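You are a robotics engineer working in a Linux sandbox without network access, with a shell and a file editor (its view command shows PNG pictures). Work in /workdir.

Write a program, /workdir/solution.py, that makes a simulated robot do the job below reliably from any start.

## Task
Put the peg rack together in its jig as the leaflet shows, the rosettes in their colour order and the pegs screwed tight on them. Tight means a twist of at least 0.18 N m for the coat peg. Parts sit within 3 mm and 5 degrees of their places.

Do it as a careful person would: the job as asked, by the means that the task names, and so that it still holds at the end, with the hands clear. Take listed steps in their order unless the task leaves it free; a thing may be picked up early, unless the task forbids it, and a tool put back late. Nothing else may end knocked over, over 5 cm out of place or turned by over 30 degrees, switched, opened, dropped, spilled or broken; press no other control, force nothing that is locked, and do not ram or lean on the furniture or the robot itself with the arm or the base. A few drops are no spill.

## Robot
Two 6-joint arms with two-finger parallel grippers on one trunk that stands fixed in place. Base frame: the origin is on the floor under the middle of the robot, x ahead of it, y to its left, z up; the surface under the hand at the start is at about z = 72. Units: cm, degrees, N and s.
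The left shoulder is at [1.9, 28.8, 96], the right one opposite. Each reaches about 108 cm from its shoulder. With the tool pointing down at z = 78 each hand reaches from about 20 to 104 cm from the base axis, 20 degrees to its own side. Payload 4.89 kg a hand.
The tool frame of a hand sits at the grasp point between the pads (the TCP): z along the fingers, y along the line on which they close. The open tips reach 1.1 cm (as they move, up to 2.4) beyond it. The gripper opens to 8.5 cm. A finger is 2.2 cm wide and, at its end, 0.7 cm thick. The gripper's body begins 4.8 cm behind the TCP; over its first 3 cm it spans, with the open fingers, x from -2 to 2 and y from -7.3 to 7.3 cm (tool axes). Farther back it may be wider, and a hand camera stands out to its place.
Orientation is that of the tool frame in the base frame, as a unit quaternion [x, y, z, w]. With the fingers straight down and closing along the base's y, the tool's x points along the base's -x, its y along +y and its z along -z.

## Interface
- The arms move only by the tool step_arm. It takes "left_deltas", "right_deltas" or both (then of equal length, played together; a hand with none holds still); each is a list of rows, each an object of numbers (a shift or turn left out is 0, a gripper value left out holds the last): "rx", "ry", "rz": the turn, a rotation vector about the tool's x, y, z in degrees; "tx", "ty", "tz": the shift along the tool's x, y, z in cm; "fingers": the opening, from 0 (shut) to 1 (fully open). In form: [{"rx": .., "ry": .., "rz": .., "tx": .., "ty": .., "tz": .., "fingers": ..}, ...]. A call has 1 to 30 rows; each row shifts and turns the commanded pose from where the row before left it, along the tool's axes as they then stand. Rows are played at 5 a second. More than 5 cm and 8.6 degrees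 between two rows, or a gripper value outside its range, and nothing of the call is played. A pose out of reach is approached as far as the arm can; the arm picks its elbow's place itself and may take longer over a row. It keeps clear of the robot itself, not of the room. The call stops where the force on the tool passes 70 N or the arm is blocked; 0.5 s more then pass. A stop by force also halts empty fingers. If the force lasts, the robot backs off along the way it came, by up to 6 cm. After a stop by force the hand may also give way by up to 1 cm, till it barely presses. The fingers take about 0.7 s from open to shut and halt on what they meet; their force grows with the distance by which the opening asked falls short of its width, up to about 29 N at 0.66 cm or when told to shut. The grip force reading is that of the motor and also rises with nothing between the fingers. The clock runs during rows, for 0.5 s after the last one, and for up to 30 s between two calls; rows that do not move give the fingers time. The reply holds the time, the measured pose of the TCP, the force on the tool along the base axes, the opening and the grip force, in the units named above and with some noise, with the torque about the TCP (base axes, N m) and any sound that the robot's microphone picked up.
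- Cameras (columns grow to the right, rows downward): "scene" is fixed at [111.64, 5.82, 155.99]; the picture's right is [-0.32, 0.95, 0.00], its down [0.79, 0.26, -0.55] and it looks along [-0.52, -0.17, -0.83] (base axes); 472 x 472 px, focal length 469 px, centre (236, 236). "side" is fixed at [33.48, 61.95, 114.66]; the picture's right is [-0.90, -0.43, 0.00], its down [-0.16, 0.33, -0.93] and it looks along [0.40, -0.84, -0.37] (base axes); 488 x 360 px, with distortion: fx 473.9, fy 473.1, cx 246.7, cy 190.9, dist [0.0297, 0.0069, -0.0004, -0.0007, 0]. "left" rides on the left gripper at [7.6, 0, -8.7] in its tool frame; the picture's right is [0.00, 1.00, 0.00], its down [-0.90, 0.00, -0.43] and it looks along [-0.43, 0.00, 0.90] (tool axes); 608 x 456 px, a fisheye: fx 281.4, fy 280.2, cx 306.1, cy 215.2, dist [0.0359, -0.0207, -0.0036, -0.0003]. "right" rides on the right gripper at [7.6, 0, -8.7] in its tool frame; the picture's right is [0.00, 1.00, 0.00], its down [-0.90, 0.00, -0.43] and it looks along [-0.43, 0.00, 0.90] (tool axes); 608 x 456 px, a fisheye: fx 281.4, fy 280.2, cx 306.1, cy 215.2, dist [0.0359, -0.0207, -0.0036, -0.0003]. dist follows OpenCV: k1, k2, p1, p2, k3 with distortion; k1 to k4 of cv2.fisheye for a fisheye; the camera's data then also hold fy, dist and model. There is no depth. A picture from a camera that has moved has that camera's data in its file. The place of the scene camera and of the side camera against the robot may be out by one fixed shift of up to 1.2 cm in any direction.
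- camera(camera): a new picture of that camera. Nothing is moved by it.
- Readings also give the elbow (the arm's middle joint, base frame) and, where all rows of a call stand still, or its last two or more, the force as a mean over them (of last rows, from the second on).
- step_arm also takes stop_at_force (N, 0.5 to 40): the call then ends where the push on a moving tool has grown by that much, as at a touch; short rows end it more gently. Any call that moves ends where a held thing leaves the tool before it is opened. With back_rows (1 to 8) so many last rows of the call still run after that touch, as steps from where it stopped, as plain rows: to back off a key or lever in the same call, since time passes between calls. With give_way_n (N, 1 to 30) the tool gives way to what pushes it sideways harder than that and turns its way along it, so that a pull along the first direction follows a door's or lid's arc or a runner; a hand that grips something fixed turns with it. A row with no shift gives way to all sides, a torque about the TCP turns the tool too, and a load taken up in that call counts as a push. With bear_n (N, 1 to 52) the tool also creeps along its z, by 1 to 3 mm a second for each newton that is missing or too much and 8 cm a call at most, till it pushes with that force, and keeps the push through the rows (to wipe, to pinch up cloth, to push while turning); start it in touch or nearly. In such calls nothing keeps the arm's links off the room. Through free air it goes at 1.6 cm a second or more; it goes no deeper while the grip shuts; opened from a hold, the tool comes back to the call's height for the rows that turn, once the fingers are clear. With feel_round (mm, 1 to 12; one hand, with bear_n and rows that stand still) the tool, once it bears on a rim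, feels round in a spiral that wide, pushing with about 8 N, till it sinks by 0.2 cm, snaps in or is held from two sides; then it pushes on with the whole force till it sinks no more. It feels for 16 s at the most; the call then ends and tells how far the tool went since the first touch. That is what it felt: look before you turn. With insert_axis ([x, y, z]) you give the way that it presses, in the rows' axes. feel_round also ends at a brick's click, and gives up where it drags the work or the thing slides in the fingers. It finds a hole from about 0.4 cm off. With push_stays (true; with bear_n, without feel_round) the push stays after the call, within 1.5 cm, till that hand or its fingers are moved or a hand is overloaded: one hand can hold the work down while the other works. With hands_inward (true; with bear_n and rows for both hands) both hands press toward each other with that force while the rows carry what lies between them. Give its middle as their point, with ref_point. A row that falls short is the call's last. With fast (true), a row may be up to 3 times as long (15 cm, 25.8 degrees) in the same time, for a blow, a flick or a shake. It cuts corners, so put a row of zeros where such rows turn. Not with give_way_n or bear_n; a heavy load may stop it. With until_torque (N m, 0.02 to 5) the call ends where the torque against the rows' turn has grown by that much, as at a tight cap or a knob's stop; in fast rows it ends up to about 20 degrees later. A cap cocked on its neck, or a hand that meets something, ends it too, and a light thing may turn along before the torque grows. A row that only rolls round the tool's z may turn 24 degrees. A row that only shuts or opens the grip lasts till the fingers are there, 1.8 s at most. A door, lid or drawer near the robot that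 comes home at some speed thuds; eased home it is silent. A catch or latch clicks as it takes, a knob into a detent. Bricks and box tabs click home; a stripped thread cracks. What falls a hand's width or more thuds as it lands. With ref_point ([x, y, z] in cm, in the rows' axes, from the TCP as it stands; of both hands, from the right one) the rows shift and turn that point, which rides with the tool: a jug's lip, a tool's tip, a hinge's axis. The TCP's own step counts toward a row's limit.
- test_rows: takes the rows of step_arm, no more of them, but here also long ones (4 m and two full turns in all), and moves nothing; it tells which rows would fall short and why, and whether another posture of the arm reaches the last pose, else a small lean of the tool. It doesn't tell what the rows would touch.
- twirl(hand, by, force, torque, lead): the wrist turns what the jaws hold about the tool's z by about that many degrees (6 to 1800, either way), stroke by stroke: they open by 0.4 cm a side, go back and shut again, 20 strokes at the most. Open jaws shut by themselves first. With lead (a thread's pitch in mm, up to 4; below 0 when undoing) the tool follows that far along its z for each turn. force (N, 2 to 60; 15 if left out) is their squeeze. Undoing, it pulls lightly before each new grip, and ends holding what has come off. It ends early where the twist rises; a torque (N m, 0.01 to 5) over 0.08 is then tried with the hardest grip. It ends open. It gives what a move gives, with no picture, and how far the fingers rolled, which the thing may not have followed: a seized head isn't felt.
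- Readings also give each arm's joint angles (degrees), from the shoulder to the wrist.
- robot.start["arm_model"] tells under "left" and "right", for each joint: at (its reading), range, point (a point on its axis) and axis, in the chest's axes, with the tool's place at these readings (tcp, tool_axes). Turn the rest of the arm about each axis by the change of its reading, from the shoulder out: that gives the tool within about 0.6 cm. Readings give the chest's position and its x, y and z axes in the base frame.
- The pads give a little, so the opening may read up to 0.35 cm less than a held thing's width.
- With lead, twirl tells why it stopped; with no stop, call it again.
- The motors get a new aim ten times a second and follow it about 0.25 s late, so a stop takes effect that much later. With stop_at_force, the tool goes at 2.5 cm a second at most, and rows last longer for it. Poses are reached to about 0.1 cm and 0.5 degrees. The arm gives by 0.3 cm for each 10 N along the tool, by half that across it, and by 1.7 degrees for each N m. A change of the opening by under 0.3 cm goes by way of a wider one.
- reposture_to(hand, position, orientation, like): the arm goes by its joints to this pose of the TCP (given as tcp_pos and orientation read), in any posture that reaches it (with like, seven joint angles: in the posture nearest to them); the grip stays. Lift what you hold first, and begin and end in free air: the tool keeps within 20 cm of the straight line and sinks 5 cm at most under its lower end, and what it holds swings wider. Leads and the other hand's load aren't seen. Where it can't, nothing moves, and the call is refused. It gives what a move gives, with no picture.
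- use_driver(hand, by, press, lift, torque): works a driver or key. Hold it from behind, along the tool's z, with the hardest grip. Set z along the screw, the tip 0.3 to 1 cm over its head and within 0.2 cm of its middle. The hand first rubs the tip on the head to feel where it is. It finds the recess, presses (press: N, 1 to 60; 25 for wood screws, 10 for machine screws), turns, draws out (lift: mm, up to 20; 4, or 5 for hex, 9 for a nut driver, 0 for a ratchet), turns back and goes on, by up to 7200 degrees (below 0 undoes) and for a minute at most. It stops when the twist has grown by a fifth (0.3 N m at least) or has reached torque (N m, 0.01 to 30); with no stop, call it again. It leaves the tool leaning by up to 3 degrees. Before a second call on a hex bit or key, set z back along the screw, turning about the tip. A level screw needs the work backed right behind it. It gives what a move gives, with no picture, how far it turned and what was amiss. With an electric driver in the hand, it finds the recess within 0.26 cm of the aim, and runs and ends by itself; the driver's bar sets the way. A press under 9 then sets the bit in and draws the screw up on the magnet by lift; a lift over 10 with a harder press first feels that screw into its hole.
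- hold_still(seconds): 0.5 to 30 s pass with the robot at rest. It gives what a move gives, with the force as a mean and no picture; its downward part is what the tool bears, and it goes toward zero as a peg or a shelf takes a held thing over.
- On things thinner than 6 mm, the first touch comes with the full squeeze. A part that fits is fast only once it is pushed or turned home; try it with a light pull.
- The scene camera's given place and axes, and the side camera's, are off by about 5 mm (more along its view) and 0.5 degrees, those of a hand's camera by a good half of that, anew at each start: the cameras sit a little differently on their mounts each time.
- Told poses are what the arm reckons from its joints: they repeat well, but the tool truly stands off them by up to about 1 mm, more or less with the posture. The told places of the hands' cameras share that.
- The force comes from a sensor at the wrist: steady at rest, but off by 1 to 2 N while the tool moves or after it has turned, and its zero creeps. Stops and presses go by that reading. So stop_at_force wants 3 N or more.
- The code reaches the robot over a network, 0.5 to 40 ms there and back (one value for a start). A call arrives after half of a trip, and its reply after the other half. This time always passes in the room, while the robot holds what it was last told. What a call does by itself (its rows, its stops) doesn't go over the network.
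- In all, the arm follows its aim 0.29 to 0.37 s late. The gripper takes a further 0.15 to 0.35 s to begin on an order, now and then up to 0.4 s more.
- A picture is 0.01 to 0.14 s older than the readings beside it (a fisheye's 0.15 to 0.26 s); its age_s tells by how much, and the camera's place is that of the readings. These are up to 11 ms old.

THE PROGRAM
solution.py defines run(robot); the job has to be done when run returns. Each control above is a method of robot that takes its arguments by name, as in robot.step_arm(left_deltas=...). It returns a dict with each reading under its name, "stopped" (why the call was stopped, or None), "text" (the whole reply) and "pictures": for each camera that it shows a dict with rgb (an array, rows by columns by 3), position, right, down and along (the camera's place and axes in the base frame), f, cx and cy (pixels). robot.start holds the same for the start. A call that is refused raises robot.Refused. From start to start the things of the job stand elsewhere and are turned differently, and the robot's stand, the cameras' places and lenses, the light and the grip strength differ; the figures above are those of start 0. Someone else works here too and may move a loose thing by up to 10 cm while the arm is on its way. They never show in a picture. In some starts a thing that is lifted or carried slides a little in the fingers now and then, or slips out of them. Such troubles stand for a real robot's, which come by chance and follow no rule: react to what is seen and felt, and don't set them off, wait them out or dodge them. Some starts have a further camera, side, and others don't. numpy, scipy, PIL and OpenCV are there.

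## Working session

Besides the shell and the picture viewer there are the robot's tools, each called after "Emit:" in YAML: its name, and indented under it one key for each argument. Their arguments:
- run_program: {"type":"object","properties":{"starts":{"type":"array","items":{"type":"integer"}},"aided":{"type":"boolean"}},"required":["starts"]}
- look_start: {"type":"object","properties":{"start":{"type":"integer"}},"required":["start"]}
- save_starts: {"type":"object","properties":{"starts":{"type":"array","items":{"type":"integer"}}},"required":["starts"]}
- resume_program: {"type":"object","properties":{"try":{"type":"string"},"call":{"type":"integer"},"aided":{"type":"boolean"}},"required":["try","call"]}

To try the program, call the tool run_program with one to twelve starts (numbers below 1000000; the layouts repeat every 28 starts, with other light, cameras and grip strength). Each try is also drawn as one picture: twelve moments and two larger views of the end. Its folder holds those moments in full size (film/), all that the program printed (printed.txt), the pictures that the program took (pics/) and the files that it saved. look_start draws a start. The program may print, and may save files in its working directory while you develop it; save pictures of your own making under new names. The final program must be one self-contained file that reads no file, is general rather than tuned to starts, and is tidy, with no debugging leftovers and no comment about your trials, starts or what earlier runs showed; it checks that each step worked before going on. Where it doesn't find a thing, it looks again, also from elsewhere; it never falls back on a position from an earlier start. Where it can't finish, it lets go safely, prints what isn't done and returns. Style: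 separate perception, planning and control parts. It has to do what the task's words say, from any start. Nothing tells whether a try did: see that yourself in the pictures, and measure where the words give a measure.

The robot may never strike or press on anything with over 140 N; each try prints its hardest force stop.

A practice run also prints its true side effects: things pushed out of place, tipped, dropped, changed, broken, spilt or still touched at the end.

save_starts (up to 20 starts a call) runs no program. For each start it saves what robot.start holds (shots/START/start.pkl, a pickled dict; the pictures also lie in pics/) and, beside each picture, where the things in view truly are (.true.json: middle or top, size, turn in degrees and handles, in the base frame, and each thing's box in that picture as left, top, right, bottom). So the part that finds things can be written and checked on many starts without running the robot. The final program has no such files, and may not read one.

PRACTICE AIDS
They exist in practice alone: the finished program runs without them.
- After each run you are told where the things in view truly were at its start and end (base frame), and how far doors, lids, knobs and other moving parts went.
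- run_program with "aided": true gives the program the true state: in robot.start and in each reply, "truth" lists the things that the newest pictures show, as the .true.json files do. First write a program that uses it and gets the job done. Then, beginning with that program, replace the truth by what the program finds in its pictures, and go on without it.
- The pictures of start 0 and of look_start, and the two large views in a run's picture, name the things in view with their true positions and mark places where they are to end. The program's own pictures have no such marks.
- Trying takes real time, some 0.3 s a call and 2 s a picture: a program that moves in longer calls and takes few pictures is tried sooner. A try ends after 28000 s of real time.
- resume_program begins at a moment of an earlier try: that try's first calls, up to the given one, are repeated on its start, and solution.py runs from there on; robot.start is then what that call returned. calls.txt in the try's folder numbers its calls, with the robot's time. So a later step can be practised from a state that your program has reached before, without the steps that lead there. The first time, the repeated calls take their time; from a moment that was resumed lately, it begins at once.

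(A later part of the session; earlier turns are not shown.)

```bash
cd /workdir && cat src/d_plan.py src/e_control.py
```

```text
# ======================================================================================
# Planning: what the arms reach, which grip to use, and which way to go
# ======================================================================================

SIDES = {"left": 1, "right": -1}
HOVER = 5.5  # how far over a part the hand stops to look at it


class Chain:
    """The joints of one arm."""

    def __init__(self, model, chest):
        self.real = np.linalg.norm(model["axis"], axis=1) > 0.5
        self.points = apply(chest, np.array(model["point"])[self.real])
        self.axes = unit(np.array(model["axis"])[self.real] @ chest[:3, :3].T)
        self.rest = np.array(model["at"])[self.real]
        self.low, self.high = np.array(model["range"])[self.real].T
        self.tool = chest @ pose_of(model["tcp"], model["tool_axes"])
        self.roll_sign = np.sign(self.axes[-1] @ self.tool[:3, 2])

    def forward(self, angles):
        """The tool's pose, and a point on each joint's axis with that axis."""
        pose, points, axes = shift(), [], []
        for point, axis, angle in zip(self.points, self.axes, angles - self.rest):
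            points.append(apply(pose, point))
            axes.append(pose[:3, :3] @ axis)
            pose = pose @ shift(*point) @ turn(axis, angle) @ shift(*-point)
        return pose @ self.tool, np.array(points), np.array(axes)

    def solve(self, goal):
        """The joint angles for a pose of the tool, in the starting posture, or None."""
        angles = self.rest.copy()
        for _ in range(16):
            pose, points, axes = self.forward(angles)
            across = pose[:3, :2]
            error = np.r_[goal[:3, 3] - pose[:3, 3], swing(pose[:3, 2], goal[:3, 2]) @ across]
            if np.abs(error).max() < 0.05:
                roll = turn_vector(inverse(pose) @ goal)[2]
                angles[-1] = wrapped(angles[-1] + self.roll_sign * roll)
                return angles
            rates = np.hstack([np.radians(np.cross(axes, pose[:3, 3] - points)), axes @ across])[:-1]
            step = np.linalg.solve(rates @ rates.T + 1e-4 * np.eye(5), rates @ error)
            angles[:-1] += step * min(1, 20 / np.abs(step).max())
        return None

    def strain(self, angles):
        """Zero for an easy posture, more near the joints' limits, and infinite at them."""
        if angles is None:
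            return np.inf
        elbow, wrist = angles[2], angles[4]
        spare = min(np.min(angles - self.low), np.min(self.high - angles), elbow - 8,
                    abs(wrist) - 15, 165 - abs(wrist))
        return np.inf if spare < 8 else max(0.0, 25 - spare) / 8


def between(start, end, stride, roll=0.0):
    """Poses along the straight line to `end`, a row apart; `roll` says which way round to turn."""
    rest = turn_vector(inverse(start) @ end @ turn(Z, -roll))
    turning = np.hypot(np.hypot(*rest[:2]), rest[2] + roll)
    count = int(np.ceil(max(distance(start, end) / stride, turning / 8.2) - 1e-6))
    return [shift(*(end - start)[:3, 3] * share) @ start @ turn(rest, share) @ turn(Z, roll * share)
            for share in np.arange(1, count + 1) / max(count, 1)]


def backed_off(tool, by):
    """The tool drawn back upward in the plane of its pads."""
    return shift(*by * unit(Z - tool[2, 1] * tool[:3, 1])) @ tool


@lru_cache
def hand_skin(opening):
    """Points on the fingers, and points on the rest of the hand."""
    solids = hand_solids(opening)
    return (np.concatenate([solid.skin(0.6) for solid in solids[:2]]),
            np.concatenate([solid.skin(1.4) for solid in solids[2:]]))


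def clearance(points, solids, enough=3.0):
    """The least gap between the points and the solids, counted up to `enough`."""
    least = enough
    for solid in solids:
        near = np.abs(points - solid.pose[:3, 3]) < np.abs(solid.pose[:3, :3]) @ solid.half + enough
        least = solid.gap(points[near.all(1)]).min(initial=least)
    return least


def cheapest(options, surcharge):
    """The best of the (cost, option) pairs; the surcharge is only worked out where it matters."""
    best = (np.inf, None)
    for cost, option in sorted(options, key=lambda pair: pair[0]):
        if cost >= best[0]:
            break
        best = min(best, (cost + surcharge(option), option), key=lambda pair: pair[0])
    return best


def grips(shape, pose):
    """Ways to hold a part at this pose: their cost, and the tool's pose in the part's frame."""
    def grip(point, spin, lean, depth):
        return shift(*point) @ turn(Z, spin) @ turn(Y, lean) @ DOWN @ shift(z=-depth)

    if shape is BRACKET:
        return [(abs(lean) / 30, grip((0.8, 0, 5.2), spin, lean, 1.2))
                for spin in (0, 180) for lean in range(-45, 46, 15)]
    if shape is SHELF:
        return [(abs(y) / 3, grip((0, y, 6.6), spin, lean, 1.0))
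                for y in (0, 2.6, -2.6, 4, -4, 6, -6) for spin in (90, -90) for lean in range(-48, 49, 12)]
    up = pose[2, :3]
    level = np.degrees(np.arctan2(up[1], up[0]))  # the spin at which the fingers close level
    standing = tilt_of(pose) < 8
    spins = range(0, 360, 15) if standing else (level, level + 180)
    if shape is ROSETTE:
        return [(abs(lean) / 30, grip((0, 0, 0.4), spin, lean, depth))
                for spin in spins for lean in ((0,) if standing else range(-90, 91, 15))
                for depth in ((2.05,) if standing else (2.05, 2.4))]
    return [(depth - 1, grip((0, 0, 4.65), spin, lean, depth))
            for spin in spins for lean in ((0,) if standing else range(-80, 81, 10))
            for depth in ((1.0,) if standing else (1.0, 1.45, 1.8))]


@dataclass
class Transfer:
    """One hand takes a part and brings it to a goal."""
    hand: str
    grip: np.ndarray  # the tool's pose in the part's frame
    goal: np.ndarray
    final: bool  # whether the goal is the part's place, or a spot to take it up from anew


SET_DOWN_SPOTS = ([(1.5, y * side, 0) for y in (3, 9.5, 14.5) for side in (1, -1)]
                  + [(x, y, PLATE_Z) for x in (-8, 4) for y in (23.5, -24, -30)])


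class Planner:
    def __init__(self, chains, bench):
        self.chains, self.bench = chains, bench
        self.known = {}

    def risk(self, hand, tool, opening, part=None):
        """The cost of a pose of the tool by reach and by nearness to things; infinite if barred."""
        chain, rack = self.chains[hand], self.bench.rack
        fingers, rest = (apply(tool, points) for points in hand_skin(opening))
        things = moved(PINS, rack) + self.bench.things(but=[part])
        gap = min(clearance(fingers, things), clearance(rest, things + moved(JIG, rack)) - 0.2)
        if gap < 0.1 or clearance(fingers, moved(JIG, rack)) < 0.04:
            return np.inf
        angles = chain.solve(tool)
        strain = max(chain.strain(angles), chain.strain(chain.solve(shift(z=HOVER) @ tool)))
        if strain == np.inf or clearance(chain.forward(angles)[1][3:], self.bench.solids(), 9) < 9:
            return np.inf
        local = apply(inverse(rack), rest)
        off_jig = local[np.abs(local[:, 1]) > PLATE[3] + 8, 2]  # where unknown things may stand
        return (strain + 2 * max(0.0, 1.5 - gap) ** 2
                + 0.5 * max(0.0, TABLE_Z + 7 - off_jig.min(initial=np.inf)))

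    def _best(self, part, pose, goals, final, onward=lambda goal: 0.0):
        """The cheapest transfer of a part from this pose to one of the goals, with its cost."""
        shape, home = part.shape, attitude(self.bench.rack) @ DOWN

        def effort(tool):
            return ((180 - tilt_of(tool)) / 40) ** 2 + (1 - tool[:3, 0] @ home[:3, 0]) / 3

        def risk(hand, tool):
            key = (hand, *np.round(tool, 2).flat)
                self.known[key] = self.risk(hand, tool, shape.opening, part)

        def surcharge(transfer):
            cost = 0.0
            for end in (pose, transfer.goal):
                cost += risk(transfer.hand, end @ transfer.grip)
                if cost == np.inf:
                    return cost
            return cost + onward(transfer.goal)

        options = []
        for cost, grip in grips(shape, pose):
            taking = pose @ grip
            if tilt_of(taking) < 110 or (final and shape.round and tilt_of(grip) < 179):
                continue
            facing = np.degrees(np.arctan2(grip[0, 1], grip[1, 1]))
            for goal, spin in itertools.product(goals, range(0, 360, 30) if shape.round else (0,)):
                goal = goal @ turn(Z, (spin + facing) * shape.round)
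                ends = apply(inverse(self.bench.rack), [pose[:3, 3], goal[:3, 3]])
                total = cost + effort(taking) + effort(goal @ grip) + distance(pose, goal) / 30
                options += [(total - side * ends[:, 1].sum() / 100, Transfer(hand, grip, goal, final))
                            for hand, side in SIDES.items()]
        return cheapest(options, surcharge)

    def transfer(self, part, place):
        """The next transfer toward a part's place, with its cost: straight there if possible."""
        self.known = {}
        direct = self._best(part, part.pose, [place], True)
        if direct[0] < 5:
            return direct

        @lru_cache
        def onward(index):
            return 3 + self._best(part, spots[index], [place], True)[0]

        spots = self.free_spots(part)
        by_spot = self._best(part, part.pose, spots, False,
                             lambda goal: onward(np.argmin([distance(goal, spot) for spot in spots])))
        return min(direct, by_spot, key=lambda pair: pair[0])

    def free_spots(self, part):
        """Poses in which a part can be set down for the time being."""
        rack, shape = self.bench.rack, part.shape
        if shape is SHELF:
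            return [rack @ shift(SHELF_GROOVE_X, 0, PLATE_Z)]
        if shape is BRACKET:
            spots = [shift(BRACKET_GROOVE_X, y, PLATE_Z) @ turn(Z, -90) for y in (0, 9, -9)]
        else:
            spots = [shift(*spot) for spot in SET_DOWN_SPOTS]
        things = moved(PINS, rack) + self.bench.things(but=[part])
        return [rack @ s for s in spots if clearance(apply(rack @ s, shape.skin), things) > 1.0]

    def route(self, hand, start, end, opening, load=None, stride=4.0):
        """The poses of the lowest way to `end` on which the hand and its load keep clear."""
        chain = self.chains[hand]
        points = np.concatenate(hand_skin(round(opening, 1)))
        if load:
            points = np.vstack([points, apply(inverse(start) @ load.pose, load.shape.skin)])
        solids = self.bench.solids(but=[load])
        first, last = chain.solve(start), chain.solve(end)
        if last is None:
            raise Trouble(f"the {hand} hand does not reach that far")
        roll = 0.0 if first is None else chain.roll_sign * (last[-1] - first[-1])
        for height in min(start[2, 3], end[2, 3]) + np.arange(0, 30, 1.0):
            up, over = (shift(z=max(0.0, height - pose[2, 3])) @ pose for pose in (start, end))
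            if all(clearance(apply(pose, points), solids, 1.2) >= 1.2
                   for pose in between(up, over, 1.5, roll)):
                return (between(start, up, stride) + between(up, over, stride, roll)
                        + between(over, end, stride / 2))
        raise Trouble(f"there is no clear way for the {hand} hand")

    def viewpoint(self, hand, x, y, z, yaw=0.0, pitch=0.0):
        """A pose to look from, given in the rack's frame; drawn toward the robot if need be."""
        pose = self.bench.rack @ shift(x, y, z) @ turn(Z, yaw) @ turn(Y, -pitch) @ DOWN
        homeward = unit((self.chains[hand].points[0] - pose[:3, 3]) * (1, 1, 0))
        for back in range(0, 60, 3):
            if self.risk(hand, shift(*back * homeward) @ pose, FULL_OPENING) < 1.0:
                return shift(*back * homeward) @ pose
        raise Trouble(f"the {hand} hand finds no place to look from")

    def standby(self, hand, poses):
        """Where an idle hand is clear of the other hand at these poses, and sees the last one."""
        side, poses = SIDES[hand], [inverse(self.bench.rack) @ pose for pose in poses]
        taken = max(side * pose[1, 3] + 25 * np.hypot(*pose[:2, 2]) for pose in poses)
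        x, y = -11, side * max(taken + 23, 12)
        facing = np.degrees(np.arctan2(poses[-1][1, 3] - y, max(poses[-1][0, 3] - x, 8)))
        return self.viewpoint(hand, x, y, 13, facing, 36)


# ======================================================================================
# Control: moving the arms, gripping, seating and screwing
# ======================================================================================

STILL = [{}, {}]  # rows that let the hand come to rest before a picture
TIGHT, AIMED_TWIST = 0.18, 0.27  # N m
PITCH, THREAD = 0.1, 0.4  # the thread's advance per turn, and its length


class Body:
    """The robot with its newest readings."""

    def __init__(self, robot):
        self.robot, self.reply = robot, robot.start
        chest = pose_of(robot.start["chest position"], robot.start["chest axes"])
        self.arms = {hand: Arm(self, hand, Chain(robot.start["arm_model"][hand], chest))
                     for hand in SIDES}

    def play(self, rows, **options):
        """Plays each hand's rows; returns why they were stopped, or None."""
        count, stopped = max(map(len, rows.values())), None
        for first in range(0, count, 30):
            deltas = {f"{hand}_deltas": (own + [{}] * count)[first:min(first + 30, count)]
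                      for hand, own in rows.items()}
            self.reply = self.robot.step_arm(**deltas, **options)
            stopped = self.reply["stopped"]
            for arm in self.arms.values():
                arm.check_load()
            if stopped:
                break
        return stopped

    def view(self, camera, picture=None):
        """A camera's view, new unless a picture is given, with the hands as its blockers."""
        view = View(picture or self.robot.camera(camera=camera)["pictures"][camera])
        for hand, arm in self.arms.items():
            solids = moved(hand_solids(arm.width), arm.pose)
            view.blockers += solids[:-2] if hand == camera else solids
        if camera in self.arms:
            view.pose = view.pose @ self.arms[camera].mount
        return view


class Arm:
    def __init__(self, body, hand, chain):
        self.body, self.hand, self.chain = body, hand, chain
        self.mount = shift()  # how its camera sits off the told pose
        self.drift = shift()  # how the tool stands off the told pose, by the last picture
        self.wood = None  # the jig's tone in the last picture
        self.load, self.grip = None, None

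    def reading(self, name):
        return self.body.reply[f"{self.hand}_{name}"]

    @property
    def pose(self):
        spin = Rotation.from_quat(self.reading("orientation")).as_rotvec(degrees=True)
        return self.drift @ shift(*self.reading("tcp_pos")) @ turn(spin)

    @property
    def width(self):
        return max(0.0, self.reading("grip_width"))

    def rows(self, poses):
        steps = [inverse(a) @ b for a, b in zip([self.pose, *poses], poses)]
        return [dict(zip(("tx", "ty", "tz", "rx", "ry", "rz"), map(float, (*s[:3, 3], *turn_vector(s)))))
                for s in steps]

    def play(self, rows, **options):
        return self.body.play({self.hand: rows}, **options)

    def glide(self, end, stride=2.0, **options):
        return self.play(self.rows(between(self.pose, end, stride)), **options)

    def feel(self, end, stride=0.25):
        """Goes toward the pose until something is touched; returns whether it was."""
        return bool(self.glide(end, stride, stop_at_force=4))

    def check_load(self):
        """Moves the held part along with the hand, and notices when it is no longer held well."""
        part = self.load
        if part is None:
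            return
        part.pose = self.pose @ inverse(self.grip)
        if self.width < 0.35:
            self.load = None
            part.lose()
            raise Trouble(f"the {part} slipped out of the fingers")
        if abs(self.width - part.shape.width) > 0.45:
            raise Trouble(f"the {part} sits badly in the fingers")

    def set_fingers(self, opening, then=()):
        self.load = None
        return self.play([{"fingers": opening / FULL_OPENING}, *then])

    def pick(self, part, grip):
        """From right over a part, with open fingers, takes it and lifts it."""
        tool = part.pose @ grip
        self.glide(backed_off(tool, 3.8 if part.shape.width < 1 else 3.0))
        if self.feel(tool, 0.5) and distance(self.pose, tool) > 0.3:
            part.lose()
            raise Trouble(f"the fingers met something on their way round the {part}")
        self.set_fingers(0)
        note("gripped", part, self.width, six(inverse(tool) @ self.pose))
        if not -0.4 < self.width - part.shape.width < 0.25:
            self.set_fingers(max(part.shape.opening, min(self.width + 1, FULL_OPENING)))
            part.lose()
            raise Trouble(f"the fingers did not close on the {part}")
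        self.load, self.grip = part, grip
        if self.glide(backed_off(tool, 3.5), 1.2):
            raise Trouble(f"the {part} did not lift")

    def height_over(self, goal):
        return self.load.pose[2, 3] - goal[2, 3]

    def seat(self, goal, entry, force):
        """Lowers the held part the last `entry` onto a stud or into a slot; True once it is home."""
        self.glide(shift(z=entry + 0.6) @ goal @ self.grip, 1.0)
        touched = self.feel(shift(z=-0.5) @ goal @ self.grip)
        note("seat touch", touched, self.height_over(goal))
        if self.height_over(goal) > 0.25:
            down = [float(v) for v in -self.pose[2, :3]]
            self.play([{}] * 3, bear_n=force, feel_round=4, insert_axis=down)
            note("seat felt", six(inverse(goal) @ self.load.pose))
        return touched and abs(self.height_over(goal)) < 0.3

    def release(self):
        """Opens the fingers and draws them up, clear of the part."""
        opening = min(max(self.load.shape.opening, self.width + 1), FULL_OPENING)
        rise = self.rows(between(self.pose, backed_off(self.pose, HOVER), 1.5))
        self.set_fingers(opening, rise + STILL)

    def roll_rows(self, to):
        """Rows that roll the tool until its wrist joint stands at this angle, counted clockwise."""
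        by = to - self.chain.roll_sign * self.reading("joint angles")[-1]
        count = int(abs(by) // 24) + 1
        return [{"rz": float(by / count)}] * count

    def twist(self, readings=1):
        """The torque about the vertical at the wrist, as a mean of so many readings."""
        values = [self.reading("moment")[2]]
        for _ in range(readings - 1):
            self.play([{}])
            values.append(self.reading("moment")[2])
        return float(np.mean(values))

    def regrip(self, peg, roll):
        """Lets go of an upright peg, rolls back, and takes its head again squarely."""
        self.set_fingers(PEG.width + 1.3, self.roll_rows(roll))
        tool = shift(*apply(peg, (0, 0, PEG.height))) @ attitude(upright(self.pose @ DOWN) @ DOWN)
        self.play(self.rows(between(self.pose, tool, 1.0)) + [{}, {"fingers": 0.0}])
        if abs(self.width - PEG.width) > 0.4:
            raise Trouble("the peg is no longer on its stud")

    def run_down(self, seated):
        """Turns the peg that stands on its stud until it begins to bind."""
        for stroke in range(9):
            self.regrip(shift(z=max(0.0, THREAD - PITCH * (stroke + 0.5))) @ seated, -160)
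            if self.play(self.roll_rows(160), until_torque=0.1):
                note("binds in stroke", stroke, self.reading("joint angles")[-1])
                return
        raise Trouble("the peg does not take the thread")

    def tighten(self, seated):
        """Turns the peg on in small steps up to the aimed twist, and lets go; returns the twist."""
        self.regrip(seated, float(np.clip(self.chain.roll_sign * self.reading("joint angles")[-1], -160, 80)))
        slack, twists = self.twist(2), [0.0]
        while len(twists) < 9 and np.mean(twists[-2:]) < AIMED_TWIST:
            self.play([{"rz": 4.0}] * 2)
            twists.append(self.twist() - slack)
        loaded = self.twist(3)
        self.set_fingers(PEG.opening)
        twist = loaded - self.twist(3)
        note("twists", np.array(twists), twist)
        return twist

    def screw(self, seated):
        """Screws the peg that stands on its stud tight, and draws the hand up."""
        best = 0.0
        self.run_down(seated)
        for _ in range(4):
            twist = self.tighten(seated)
            best = max(best, twist)
            if twist > TIGHT + 0.04:
                break
            if twist < 0.1:
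                self.run_down(seated)
        self.play(self.rows(between(self.pose, backed_off(self.pose, HOVER), 1.5)) + STILL)
        return best
```

```bash
cd /workdir && cat src/f_job.py src/z_dev.py
```

```text
# ======================================================================================
# The job
# ======================================================================================

# Where the left hand looks from (x, y, z and yaw in the rack's frame); the right one mirrors it.
SURVEYS = ([(-9, 30, 17, 0), (0, 22, 15, 80), (8, 29, 17, 0), (0, 19, 15, -80), (-8, 14, 19, 0)],
           [(-14, 13, 15, 0), (-13, 24, 14, -40), (-2, 40, 20, 0), (9, 22, 20, -40), (3, 13, 16, 0)])
ROUND_A_SPOT = ((-6, 0), (3, 7), (3, -7))
NEAR_THE_JIG = box(-24, 26, -50, 44, -5, 10)


@dataclass(eq=False)
class Place:
    """Where a part belongs."""
    shape: Shape
    colour: str
    pose: np.ndarray
    entry: float  # how far it sinks between meeting its stud or slot and coming to rest
    done: bool = False

    def holds(self, part):
        """Whether the part sits here, as far as pictures can tell."""
        off = inverse(self.pose) @ part.pose
        turned_by = tilt_of(off) if self.shape.round else np.linalg.norm(turn_vector(off))
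        return np.linalg.norm(part.middle - self.shape.middle(self.pose)) < 0.35 and turned_by < 6


class Job:
    def __init__(self, robot):
        self.body = Body(robot)
        self.arms = self.body.arms
        self.bench = Bench(None)
        self.planner = Planner({hand: arm.chain for hand, arm in self.arms.items()}, self.bench)
        self.places = []

    # ---------------------------------------------------------------- moving about

    def other(self, arm):
        return next(other for other in self.arms.values() if other is not arm)

    def travel(self, ends, opening=None):
        """Takes each arm in `ends` to its pose by a clear way; empty fingers open as asked."""
        for _ in range(3):
            rows = {}
            for arm, end in ends.items():
                way = self.planner.route(arm.hand, arm.pose, end, max(arm.width, opening or 0),
                                         arm.load, 3.0 if arm.load else 4.0)
                rows[arm.hand] = arm.rows(way) + [dict(row) for row in STILL]
                if opening is not None:
                    rows[arm.hand][0]["fingers"] = opening / FULL_OPENING
            if self.body.play(rows):
                raise Trouble("an arm was stopped on its way")
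            ends = {arm: end for arm, end in ends.items() if distance(arm.pose, end) > 0.6
                    or np.linalg.norm(turn_vector(inverse(end) @ arm.pose)) > 2}
            if not ends:
                return
            note("fell short", [six(inverse(end) @ arm.pose) for arm, end in ends.items()])
        raise Trouble("an arm did not get to where it was sent")

    def make_room(self, arm, poses):
        """Sends the other arm to where it is out of the way of these poses."""
        other = self.other(arm)
        end = self.planner.standby(other.hand, [arm.pose, *poses][1:])
        if distance(end, arm.pose) < 24:
            self.travel({arm: self.planner.standby(arm.hand, [end])}, FULL_OPENING)
        if distance(other.pose, end) > 2 or angle_between(other.pose[:3, 2], end[:3, 2]) > 5:
            self.travel({other: end}, FULL_OPENING)

    # ---------------------------------------------------------------- looking

    def snap(self, arm):
        view = self.body.view(arm.hand)
        tones = (self.bench.wood_tone(view), arm.wood, np.median(view.tones, (0, 1)))
        view.wood = arm.wood = next(tone for tone in tones if tone is not None)
        return view

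    def look(self, arm):
        """A new view, aligned with the rack by the edges of the back and the jig."""
        view = self.snap(arm)
        _, rack, support = fit_jig([view], self.bench, np.zeros(6), (0.1, 0.1, 0, 0, 0, 0.12))
        arm.drift = self.bench.rack @ inverse(rack) if support > 0.3 else shift()
        view.pose = arm.drift @ view.pose
        arm.check_load()
        note("look", arm.hand, support, six(inverse(rack) @ self.bench.rack)[[0, 1, 5]], view=view, job=self)
        return view

    def survey(self, stations, look):
        """Both hands look from several places; returns each arm's views."""
        views = {arm: [] for arm in self.arms.values()}
        for x, y, z, yaw in stations:
            self.travel({self.arms[hand]: self.planner.viewpoint(hand, x, side * y, z, side * yaw)
                         for hand, side in SIDES.items()}, FULL_OPENING)
            for arm in views:
                views[arm].append(look(arm))
        return views

    def find_rack(self):
        """Finds the rack, and how the hands' cameras sit; returns the views taken for it."""
        views = [self.body.view(*named) for named in self.body.robot.start["pictures"].items()]
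        for stations in (SURVEYS[0], SURVEYS[0], SURVEYS[0] + SURVEYS[1]):
            self.bench.rack = find_jig(views)
            if self.bench.rack is None:
                self.body.play({hand: arm.rows(between(arm.pose, shift(0, 6 * SIDES[hand], 3) @ arm.pose, 3))
                                + STILL for hand, arm in self.arms.items()})
                views = [self.body.view(camera) for camera in ("scene", *SIDES)]
                continue
            taken = self.survey(stations, self.snap)
            views = [view for own in taken.values() for view in own]
            if self.calibrate(taken):
                self.feel_height()
                self.calibrate(taken)
                return views
        raise Trouble("the jig is not to be seen")

    def calibrate(self, views):
        """Fits the cameras' mounts and the rack's pose to each arm's views; True if they fit."""
        fits = {arm: fit_jig(own, self.bench, (0.35, 0.35, 0.35, 0.5, 0.5, 0.5), (0.8, 0.8, 0, 0, 0, 1.2))
                for arm, own in views.items()}
        (_, one, support), (_, two, also) = fits.values()
        note("calibrate", *[(six(m), six(r), round(s, 2)) for m, r, s in fits.values()])
        if min(support, also) < 0.4 or distance(one, two) > 0.5:
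            return False
        for arm, (mount, _, _) in fits.items():
            arm.mount = arm.mount @ mount
        apart = inverse(one) @ two
        self.bench.rack = one @ nudge(np.r_[apart[:3, 3], turn_vector(apart)] / 2)
        return True

    def feel_height(self):
        """Corrects the rack's height by a light touch of shut fingers on the back."""
        spots = [(0, (hand, self.bench.rack @ shift(1.5, 14 * side, tip_reach(0)) @ DOWN))
                 for hand, side in SIDES.items()]
        _, choice = cheapest(spots, lambda spot: self.planner.risk(spot[0], shift(z=2) @ spot[1], 0))
        if choice is None:
            raise Trouble("the rack is out of reach")
        arm, touch = self.arms[choice[0]], choice[1]
        self.travel({arm: shift(z=12) @ touch}, 0)
        arm.glide(shift(z=2.5) @ touch)
        if not arm.feel(shift(z=-2.5) @ touch, 0.3):
            raise Trouble("the back is not where it was seen")
        note("height", arm.pose[2, 3] - touch[2, 3])
        self.bench.rack = shift(z=arm.pose[2, 3] - touch[2, 3]) @ self.bench.rack
        arm.glide(shift(z=12) @ touch, 4.0)

    def missing(self):
        return [part for part in self.bench.parts if part.pose is None]

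    def review(self, views):
        """Forgets the places of loose parts that the views show to be there no longer."""
        for part in self.bench.loose():
            if part.pose is not None and sum(is_gone(part, v, self.bench) for v in views) > len(views) / 3:
                part.lose()

    def find_missing(self, views, area):
        for (shape, _), group in itertools.groupby(self.missing(), lambda p: (p.shape, p.colour)):
            parts = list(group)
            if shape is LEAFLET:
                parts[0].pose = find_leaflet(views, self.bench)
            elif shape is SHELF:
                find_shelf(parts[0], views, self.bench)
            else:
                find_parts(parts, views, self.bench, area)

    def search(self):
        """Finds the missing parts: first round where each was last seen, then all over the table."""
        for part in self.missing():
            if part.pose is None and part.last_seen is not None:
                x, y, _ = apply(inverse(self.bench.rack), part.last_seen)
                arm = self.arms["left" if part.last_seen[1] > 0 else "right"]
                stations = [self.planner.viewpoint(arm.hand, x + dx, y + dy, 14) for dx, dy in ROUND_A_SPOT]
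                self.make_room(arm, stations)
                views = []
                for station in stations:
                    self.travel({arm: station}, FULL_OPENING)
                    views.append(self.look(arm))
                self.review(views)
                self.find_missing(views, drum(17, -5, 10, x, y).moved(self.bench.rack))
        for stations in SURVEYS[::-1]:
            if self.missing():
                views = [view for own in self.survey(stations, self.look).values() for view in own]
                self.find_missing(views, NEAR_THE_JIG.moved(self.bench.rack))
        if self.missing():
            raise Trouble("not found: " + ", ".join(map(str, self.missing())))

    def read_leaflet(self, leaflet):
        """The rosettes' colours from left to right, as the leaflet shows them."""
        arm = self.arms["left"]
        for back, aside in ((9, 0), (7, 3), (12, -3)):
            x, y, z = apply(inverse(self.bench.rack) @ leaflet.pose, SHEET_ROSETTES.mean(0))
            station = self.planner.viewpoint(arm.hand, x - back, y + aside, z + 7, pitch=40)
            self.make_room(arm, [upright(station @ DOWN) @ DOWN])
            self.travel({arm: station}, FULL_OPENING)
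            view = self.snap(arm)
            pose, support = fit_outline(LEAFLET, "paper", leaflet.pose, [view], [], (0.4, 0.4, 0, 0, 0, 1))
            note("sheet", support, six(inverse(leaflet.pose) @ pose), view=view, job=self)
            order = read_colour_order(view, pose if (support or 0) > CLEARLY_SEEN else leaflet.pose)
            if order:
                return order
            found = find_leaflet([view], self.bench)
            leaflet.pose = leaflet.pose if found is None else found
        raise Trouble("the colour order cannot be read from the leaflet")

    def measure_grip(self, arm):
        """Sees from both hands how the held part sits in the fingers; returns how far it has slid."""
        part = arm.load
        views = [self.look(arm), self.look(self.other(arm))]
        pose, support = fit_held(part, arm.pose, views, self.bench)
        if support < 0.2:
            raise Trouble(f"the {part} does not show in the fingers as it should")
        slid = np.linalg.norm(apply(pose, part.shape.skin) - apply(part.pose, part.shape.skin), axis=1).max()
        part.pose, arm.grip = pose, inverse(pose) @ arm.pose
        return slid

    # ---------------------------------------------------------------- assembling

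    def take(self, part, transfer):
        """Picks a part up, after a close look at whether it is still where it was seen."""
        arm, tool = self.arms[transfer.hand], part.pose @ transfer.grip
        self.make_room(arm, [tool, transfer.goal @ transfer.grip])
        self.travel({arm: backed_off(tool, HOVER)}, part.shape.opening)
        view = self.look(arm)
        pose, support = refit(part, part.pose, [view], self.bench, 0.2)
        note("relook", part, support, six(inverse(part.pose) @ pose))
        if (support or 0) < 0.18 or distance(pose, part.pose) > 0.6:
            part.lose()
        else:
            part.pose = pose
        self.review([view])
        if self.missing():
            raise Trouble(f"the {self.missing()[0]} is not where it was")
        arm.pick(part, transfer.grip)

    def bring(self, arm, hover):
        """Carries the held part to this pose, allowing for how it has slid in the fingers."""
        for _ in range(3):
            self.travel({arm: hover @ arm.grip})
            if self.measure_grip(arm) < 0.4:
                return

    def set_down(self, arm, spot):
        """Stands the held part on a free spot, or in its groove, and sees where it has come to rest."""
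        part, entry = arm.load, 0.0 if arm.load.shape.round else 1.7
        self.bring(arm, shift(z=entry + 1.6) @ spot)
        if entry:
            arm.seat(spot, entry, 10)
        else:
            arm.glide(shift(z=0.7) @ spot @ arm.grip, 1.0)
            arm.feel(shift(z=-0.8) @ spot @ arm.grip, 0.2)
        arm.release()
        part.pose, support = refit(part, spot, [self.look(arm)], self.bench, 0.3)
        note("set down", support, six(inverse(spot) @ part.pose))
        if (support or 0) < 0.25:
            part.lose()

    def insert(self, arm, place):
        """Puts the held part in its place, screws it tight if it is a peg, and checks the result."""
        part = arm.load
        rest = shift(z=THREAD if part.shape is PEG else 0) @ place.pose
        hover = rest @ shift(1.6 if part.shape is SHELF else 0, 0, place.entry + 1.6)
        for _ in range(3):
            self.bring(arm, hover)
            if arm.seat(rest, place.entry, 10 if part.shape.round else 15):
                break
            arm.glide(shift(z=place.entry + 1.6 - arm.height_over(rest)) @ arm.pose)
        else:
            raise Trouble(f"the {part} does not go into its place")
        if part.shape is PEG:
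            part.lose()  # until it binds, it may still come off
            twist = arm.screw(place.pose)
            part.pose, part.fitted, place.done = place.pose, True, twist >= TIGHT
            print(f"A peg is screwed on with {twist:.2f} N m.")
            self.review([self.look(arm)])
            return
        arm.release()
        views = [self.look(arm), self.look(self.other(arm))]
        part.pose, support = fit_outline(part.shape, part.colour, place.pose, views,
                                         self.bench.solids(but=[part]), (0.1, 0.1, 0.15, 1, 1, 1))
        note("placed", part, support, six(inverse(place.pose) @ part.pose))
        if (support or 0) > 0.2 and place.holds(part):
            part.pose, part.fitted, place.done = place.pose, True, True
        else:
            part.lose()
        self.review(views[:1])

    def advance(self, place):
        """Takes the next step toward filling a place."""
        self.search()
        parts = [p for p in self.bench.loose() if (p.shape, p.colour) == (place.shape, place.colour)]
        for part in parts:
            if part.shape is not PEG and place.holds(part):
                part.pose, part.fitted, place.done = place.pose, True, True
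                return
        (cost, transfer), part = min(((self.planner.transfer(p, place.pose), p) for p in parts),
                                     key=lambda choice: choice[0][0])
        if transfer is None:
            part.lose()
            raise Trouble(f"there is no way to take hold of the {part}")
        note("==== transfer", part, cost, transfer.hand, transfer.final, six(inverse(self.bench.rack) @ part.pose @ transfer.grip @ DOWN), six(inverse(self.bench.rack) @ transfer.goal @ transfer.grip @ DOWN))
        self.take(part, transfer)
        if transfer.final:
            self.insert(self.arms[transfer.hand], place)
        else:
            self.set_down(self.arms[transfer.hand], transfer.goal)

    def let_go(self):
        """Sets down whatever is held, on a free spot if one is in reach, and lifts the hands."""
        for arm in self.arms.values():
            part = arm.load
            if part:
                spots = [(distance(spot, part.pose) / 30, spot @ turn(Z, part.shape.round * turn_vector(inverse(spot) @ upright(part.pose))[2]) @ arm.grip)
                         for spot in self.planner.free_spots(part)]
                _, tool = cheapest(spots, lambda t: self.planner.risk(arm.hand, t, part.shape.opening, part))
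                if tool is not None:
                    self.make_room(arm, [arm.pose, tool])
                    self.travel({arm: shift(z=3) @ tool})
                arm.feel(shift(z=-14) @ arm.pose, 0.3)
                arm.release()
                part.lose()
            low = self.bench.rack[2, 3] + 10 - arm.pose[2, 3]
            if low > 1:
                arm.set_fingers(min(arm.width + 0.8, FULL_OPENING))
                arm.glide(backed_off(arm.pose, low))

    def fill(self, place):
        """Works at a place until its part sits in it, starting over after any trouble."""
        for _ in range(12):
            try:
                self.let_go()
                self.advance(place)
            except Trouble as trouble:
                print(f"Trouble: {trouble}.")
                note("trouble", str(trouble), job=self)
            if any(part.fitted and place.holds(part) for part in self.bench.parts if part.shape is place.shape):
                return
        raise Trouble(f"the {place.shape.name} could not be fitted")

    def assemble(self):
        views = self.find_rack()
        leaflet = Part(LEAFLET, "paper")
        self.bench.parts += ([Part(SHELF, "wood"), leaflet] + [Part(BRACKET, "ply") for _ in BRACKET_YS]
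                             + [Part(PEG, "peg") for _ in STUD_YS] + [Part(ROSETTE, hue) for hue in HUES])
        self.find_missing(views, NEAR_THE_JIG.moved(self.bench.rack))
        self.search()
        rack = self.bench.rack
        self.places = (
            [Place(ROSETTE, colour, rack @ shift(STUD_X, y), STUD_TOP)
             for colour, y in zip(self.read_leaflet(leaflet), STUD_YS)][::-1]
            + [Place(PEG, "peg", rack @ shift(STUD_X, y, ROSETTE.height), STUD_TOP - ROSETTE.height - THREAD)
               for y in STUD_YS]
            + [Place(BRACKET, "ply", rack @ shift(BRACKET_X, y, -TAB), TAB) for y in BRACKET_YS]
            + [Place(SHELF, "wood", rack @ shift(SHELF_X, 0, -TAB), TAB)])
        for place in self.places:
            self.fill(place)

    def withdraw(self):
        """Ends with empty hands, well clear of the rack."""
        if self.bench.rack is not None:
            self.let_go()
            self.travel({self.arms[hand]: self.planner.viewpoint(hand, -14, 30 * side, 22)
                         for hand, side in SIDES.items()}, FULL_OPENING)
            note("end", job=self)

    def report(self):
        undone = [str(Part(place.shape, place.colour)) for place in self.places if not place.done]
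        if not self.places:
            print("Not done: no part is fitted.")
        elif undone:
            print("Not done: " + ", ".join(undone) + ".")
        else:
            print("The rack is assembled.")


def run(robot):
    job = Job(robot)
    for stage in (job.assemble, job.withdraw):
        try:
            stage()
        except (Trouble, robot.Refused) as trouble:
            print(f"Giving up: {trouble}.")
    job.report()


# ---- development hooks ----
import pickle, time, traceback
np.set_printoptions(precision=2, suppress=True, linewidth=250)
DEV = dict(clock=0, n=0, pics=0, truth=None, log=[], t0=time.process_time(), known={})
def six(T): return np.r_[T[:3, 3], turn_vector(T)]
def _near(part):
    T = [t for t in (DEV["truth"] or []) if part.shape.name in t["name"] and (part.shape is not SHELF or "rack" in t["name"]) and (part.shape is not ROSETTE or part.colour in t["name"])]
    return min(T, key=lambda t: np.linalg.norm(t["centre"] - part.middle), default=None)
def note(*a, quiet=False, view=None, job=None):
    if quiet: return
    txt = " ".join(str(round(float(x), 2)) if isinstance(x, (float, np.floating)) else str(x) for x in a).replace("array", "")
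    if a[0] in ("held", "relook", "placed") and a[1].pose is not None:
        t = _near(a[1])
        if t: txt += f" | true-believed {t['centre'] - a[1].middle} tilt {t['tilt']}"
    print(f"[{DEV['n']} p{DEV['pics']} {DEV['clock']:.0f}s]", txt)
    if job is not None:
        DEV["log"].append(dict(tag=a[0], n=DEV["n"], pic=DEV["pics"], truth=DEV["truth"], rack=job.bench.rack,
            parts=[(p.shape.name, p.colour, p.pose, p.fitted) for p in job.bench.parts],
            arms={h: (m.pose, m.width, m.mount, m.drift, m.grip if m.load else None) for h, m in job.arms.items()},
            view=view and dict(lens={k: v for k, v in view.lens.items() if k != "rgb"}, png=cv2.imencode(".png", view.lens["rgb"])[1], pose=view.pose, wood=view.wood, blockers=[(s.pose, s.half, s.rounding) for s in view.blockers])))
class Spy:
    def __init__(s, r): s.r = r; s.start = r.start; s.Refused = r.Refused
    def step_arm(s, **k):
        o = s.r.step_arm(**k); DEV["n"] += 1; DEV["clock"] = o["clock"]
        extra = [l for l in o["text"].split("\n") if l and not l.startswith(("left", "right", "chest", "clock")) and "as much as was asked" not in l]
        if extra: note("reply", " | ".join(l[:150].split("; the commanded")[0] for l in extra))
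        return o
    def camera(s, **k):
        o = s.r.camera(**k); DEV["n"] += 1; DEV["pics"] += 1; DEV["truth"] = o.get("truth"); return o
_run = run
def run(robot):
    try: _run(Spy(robot))
    except Exception: traceback.print_exc(file=__import__("sys").stdout)
    print("cpu", round(time.process_time() - DEV["t0"]), "clock", DEV["clock"], "pics", DEV["pics"])
    pickle.dump(DEV["log"], open("log.pkl", "wb"))
```

```bash
cd /workdir && cat dev.py t_p.py build.sh; cat tools.py | head -60
```

```text
import glob,pickle,time,sys,json
for _f in sorted(glob.glob('src/[a-y]_*.py')): exec(compile(open(_f).read(),_f,'exec'))
from tools import sheet,truth
from cam import save,bright,grid
np.set_printoptions(precision=2,suppress=True,linewidth=200)
def toolpose(p):
    return shift(*p['tcp'])@turn(Rotation.from_quat(p['quat']).as_rotvec(degrees=True))
def mkview(p):
    v=View(p); v.tool=toolpose(p); v.blockers=moved(hand_solids(p.get('w',8.5))[:-2],v.tool); v.hand=p['hand']; return v
def draw(v,pts,s=2,im=None,col=(0,255,255)):
    if im is None: im=cv2.resize(bright(v.rgb,.75),None,fx=s,fy=s,interpolation=cv2.INTER_CUBIC)
    for u in v.project(pts): cv2.circle(im,tuple(np.int32(np.clip((u+.5)*s-.5,-99,9999)*16)),10,col,-1,cv2.LINE_AA,4)
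    return im
def ortho(v,F,xr,yr,z,res):
    P=lattice(np.arange(xr[1],xr[0],-1/res),np.arange(yr[1],yr[0],-1/res),[z])[:,:,0]
    return np.clip(sample(v.rgb,v.project(apply(F,P))),0,255).astype(np.uint8)

def six(T): return np.r_[T[:3,3],turn_vector(T)]
def note(*a,quiet=False):
    if not quiet: print(*[round(x,2) if isinstance(x,float) else x for x in a])
def tparts(T):
    out=[]
    for t in T:
        c=np.array(t.get('centre',[0,0,0]),float);n=t['name']
        if n=='coat peg':
            if t['tilt']<5: out.append(Part(PEG,'peg',shift(*c)@shift(z=-2.8)))
            else: out.append(Part(PEG,'peg',shift(*c)@turn(X,t['tilt'])@shift(z=-2.8)))
        elif 'rosette' in n: out.append(Part(ROSETTE,n.split()[0],shift(*c)@shift(z=-.4)))
        elif 'bracket' in n: out.append(Part(BRACKET,'ply',shift(*c)@turn(Z,-90)@shift(z=-3.6)))
        elif n=='rack shelf': out.append(Part(SHELF,'wood',shift(*c)@shift(z=-4.2)))
    return out
def load(s,idx=(0,2,3,5,6,7)):
    D=pickle.load(open(f'runs/006_start{s}/shots.pkl','rb')); B=shift(*D['c'][:2],74.7)
    V=[mkview(p) for i,p in enumerate(D['shots']) if i//2 in idx]
    b=Bench(B@nudge([.6,-.5,0,0,0,1]))
    for v in V: v.wood=b.wood_tone(v)
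    R=[]
    for h in ('left','right'):
        m,r,sup=fit_jig([v for v in V if v.hand==h],b,(.35,.35,.35,.5,.5,.5),(.8,.8,0,0,0,1.2)); R.append(six(inverse(B)@r))
        print(s,h,six(m),R[-1],round(sup,2))
    b.rack=B@nudge(np.mean(R,0))
    return b,V,tparts(truth(s%28))
def crop(v,part,b,pose=None,size=250,half=None,solids=None):
    pose=part.pose if pose is None else pose
    P,T=outline(part.shape,pose,v.pose[:3,3]); ok=v.shows(P,b.solids(but=[part]) if solids is None else solids)
    if ok.sum()<25: return None
    uv=v.project(P); c=(uv.min(0)+uv.max(0))/2; h=half or (uv.max(0)-uv.min(0)).max()/2+8; s=size/2/h
    im=cv2.warpAffine(bright(v.rgb,.8),np.array([[s,0,size/2-s*c[0]],[0,s,size/2-s*c[1]]]),(size,size),flags=cv2.INTER_CUBIC)
    sup=probe(v,P,T,part.colour,[np.eye(4)])[1][:,len(OFFSETS)//2]
    for u,k,o in zip(uv,sup,ok):
        cv2.circle(im,tuple(np.int32(((u-c)*s+size/2)*16)),14,(0,0,0) if not o else (0,255,0) if k>.35 else (0,80,255) if k>.15 else (255,0,0),-1,cv2.LINE_AA,4)
    return im[...,::-1].copy()
NOM=shift(7.62,0,-8.68)@turn(Y,-25.5)@turn(Z,90)
def mk2(p,w=8.5):
    v=View(p); v.tool=v.pose@inverse(NOM); v.blockers=moved(hand_solids(w)[:-2],v.tool); return v
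exec(open('dev.py').read())
def mkplanner(i):
    s=pickle.load(open(f'shots/{i}/start.pkl','rb')); T=truth(i)
    c=[np.array(t['centre'][:2])-({'red':1,'yellow':-11,'blue':-5,'green':7}[t['name'].split()[0]],27) for t in T if 'rosette' in t['name']][0]
    b=Bench(shift(*c,74.7),[p for p in tparts(T) if p.shape in (PEG,)])
    b.parts+=[Part(SHELF,'wood',b.rack@shift(9.8,0,-1.8)),Part(LEAFLET,'paper',b.rack@shift(13,5,-1.97)@turn(Y,22))]+[Part(BRACKET,'ply',b.rack@shift(-12,y,-1.8)@turn(Z,-90)) for y in (0,9,-9)]+[Part(ROSETTE,c,b.rack@shift(x,27,-.8)) for c,x in {'red':1,'yellow':-11,'blue':-5,'green':7}.items()]
    chest=pose_of(s['chest position'],s['chest axes'])
    return s,b,Planner({h:Chain(s['arm_model'][h],chest) for h in SIDES},b)
if __name__=='__main__':
  for i in map(int,sys.argv[1:]):
    s,b,pl=mkplanner(i); rack=b.rack
    V=[View(p) if n in('scene','side') else mk2(p) for n,p in s['pictures'].items()]; t=time.time(); r=find_jig(V); print(i,rack[:2,3],time.time()-t)
    places=[(ROSETTE,c,rack@shift(STUD_X,y)) for c,y in zip(HUES,STUD_YS)][::-1]+[(PEG,'peg',rack@shift(STUD_X,y,.8)) for y in STUD_YS]+[(BRACKET,'ply',rack@shift(BRACKET_X,y,-TAB)) for y in BRACKET_YS]+[(SHELF,'wood',rack@shift(SHELF_X,0,-TAB))]
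    for sh,c,pose in places:
        for k in range(3):
            t=time.time(); P=[p for p in b.loose() if p.shape is sh and p.colour==c]
            if not P: break
            (cost,tr),p=min(((pl.transfer(p,pose),p) for p in P),key=lambda x:x[0][0])
            if tr is None: print('  NONE',p,six(inverse(rack)@p.pose)); break
            f=lambda T:np.int32(np.round(six(inverse(rack)@T@tr.grip@DOWN)))
            if cost>3 or len(sys.argv)<4: print(' ',p,round(cost,1),tr.hand,tr.final,f(p.pose),f(tr.goal),round(time.time()-t,1))
            p.pose=tr.goal
            if tr.final: p.fitted=True; break
#!/bin/bash
# build.sh dev|final
cd /workdir
if [ "$1" = final ]; then cat src/[a-y]_*.py | grep -v '^ *note(' > solution.py; else cat src/[a-z]_*.py > solution.py; fi
python3 -c "import solution" && wc -l solution.py
import cv2, numpy as np, pickle, json, glob, os
def up(path, s, out, box=None):
    im=cv2.imread(path)
    if box: im=im[box[1]:box[3],box[0]:box[2]]
    cv2.imwrite(out, cv2.resize(im,None,fx=s,fy=s,interpolation=cv2.INTER_CUBIC))
def sheet(paths, out, cols=4, w=480, labels=None):
    ims=[]
    for i,p in enumerate(paths):
        im=cv2.imread(p) if isinstance(p,str) else p
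        s=w/im.shape[1]
        im=cv2.resize(im,None,fx=s,fy=s,interpolation=cv2.INTER_AREA if s<1 else cv2.INTER_CUBIC)
        if labels: cv2.putText(im,str(labels[i]),(5,20),0,0.7,(0,255,255),2)
        ims.append(im)
    h=max(i.shape[0] for i in ims)
    rows=(len(ims)+cols-1)//cols
    S=np.zeros((rows*h,cols*w,3),np.uint8)
    for i,im in enumerate(ims):
        S[(i//cols)*h:(i//cols)*h+im.shape[0],(i%cols)*w:(i%cols)*w+min(w,im.shape[1])]=im[:,:w]
    cv2.imwrite(out,S)
def truth(i):
    T={}
    for f in glob.glob(f'shots/{i}/pics/000_*.true.json'):
        for t in json.load(open(f))['things']:
            T[(t['name'],tuple(t.get('centre',t.get('top',[0]))))]=t
    return list(T.values())
```

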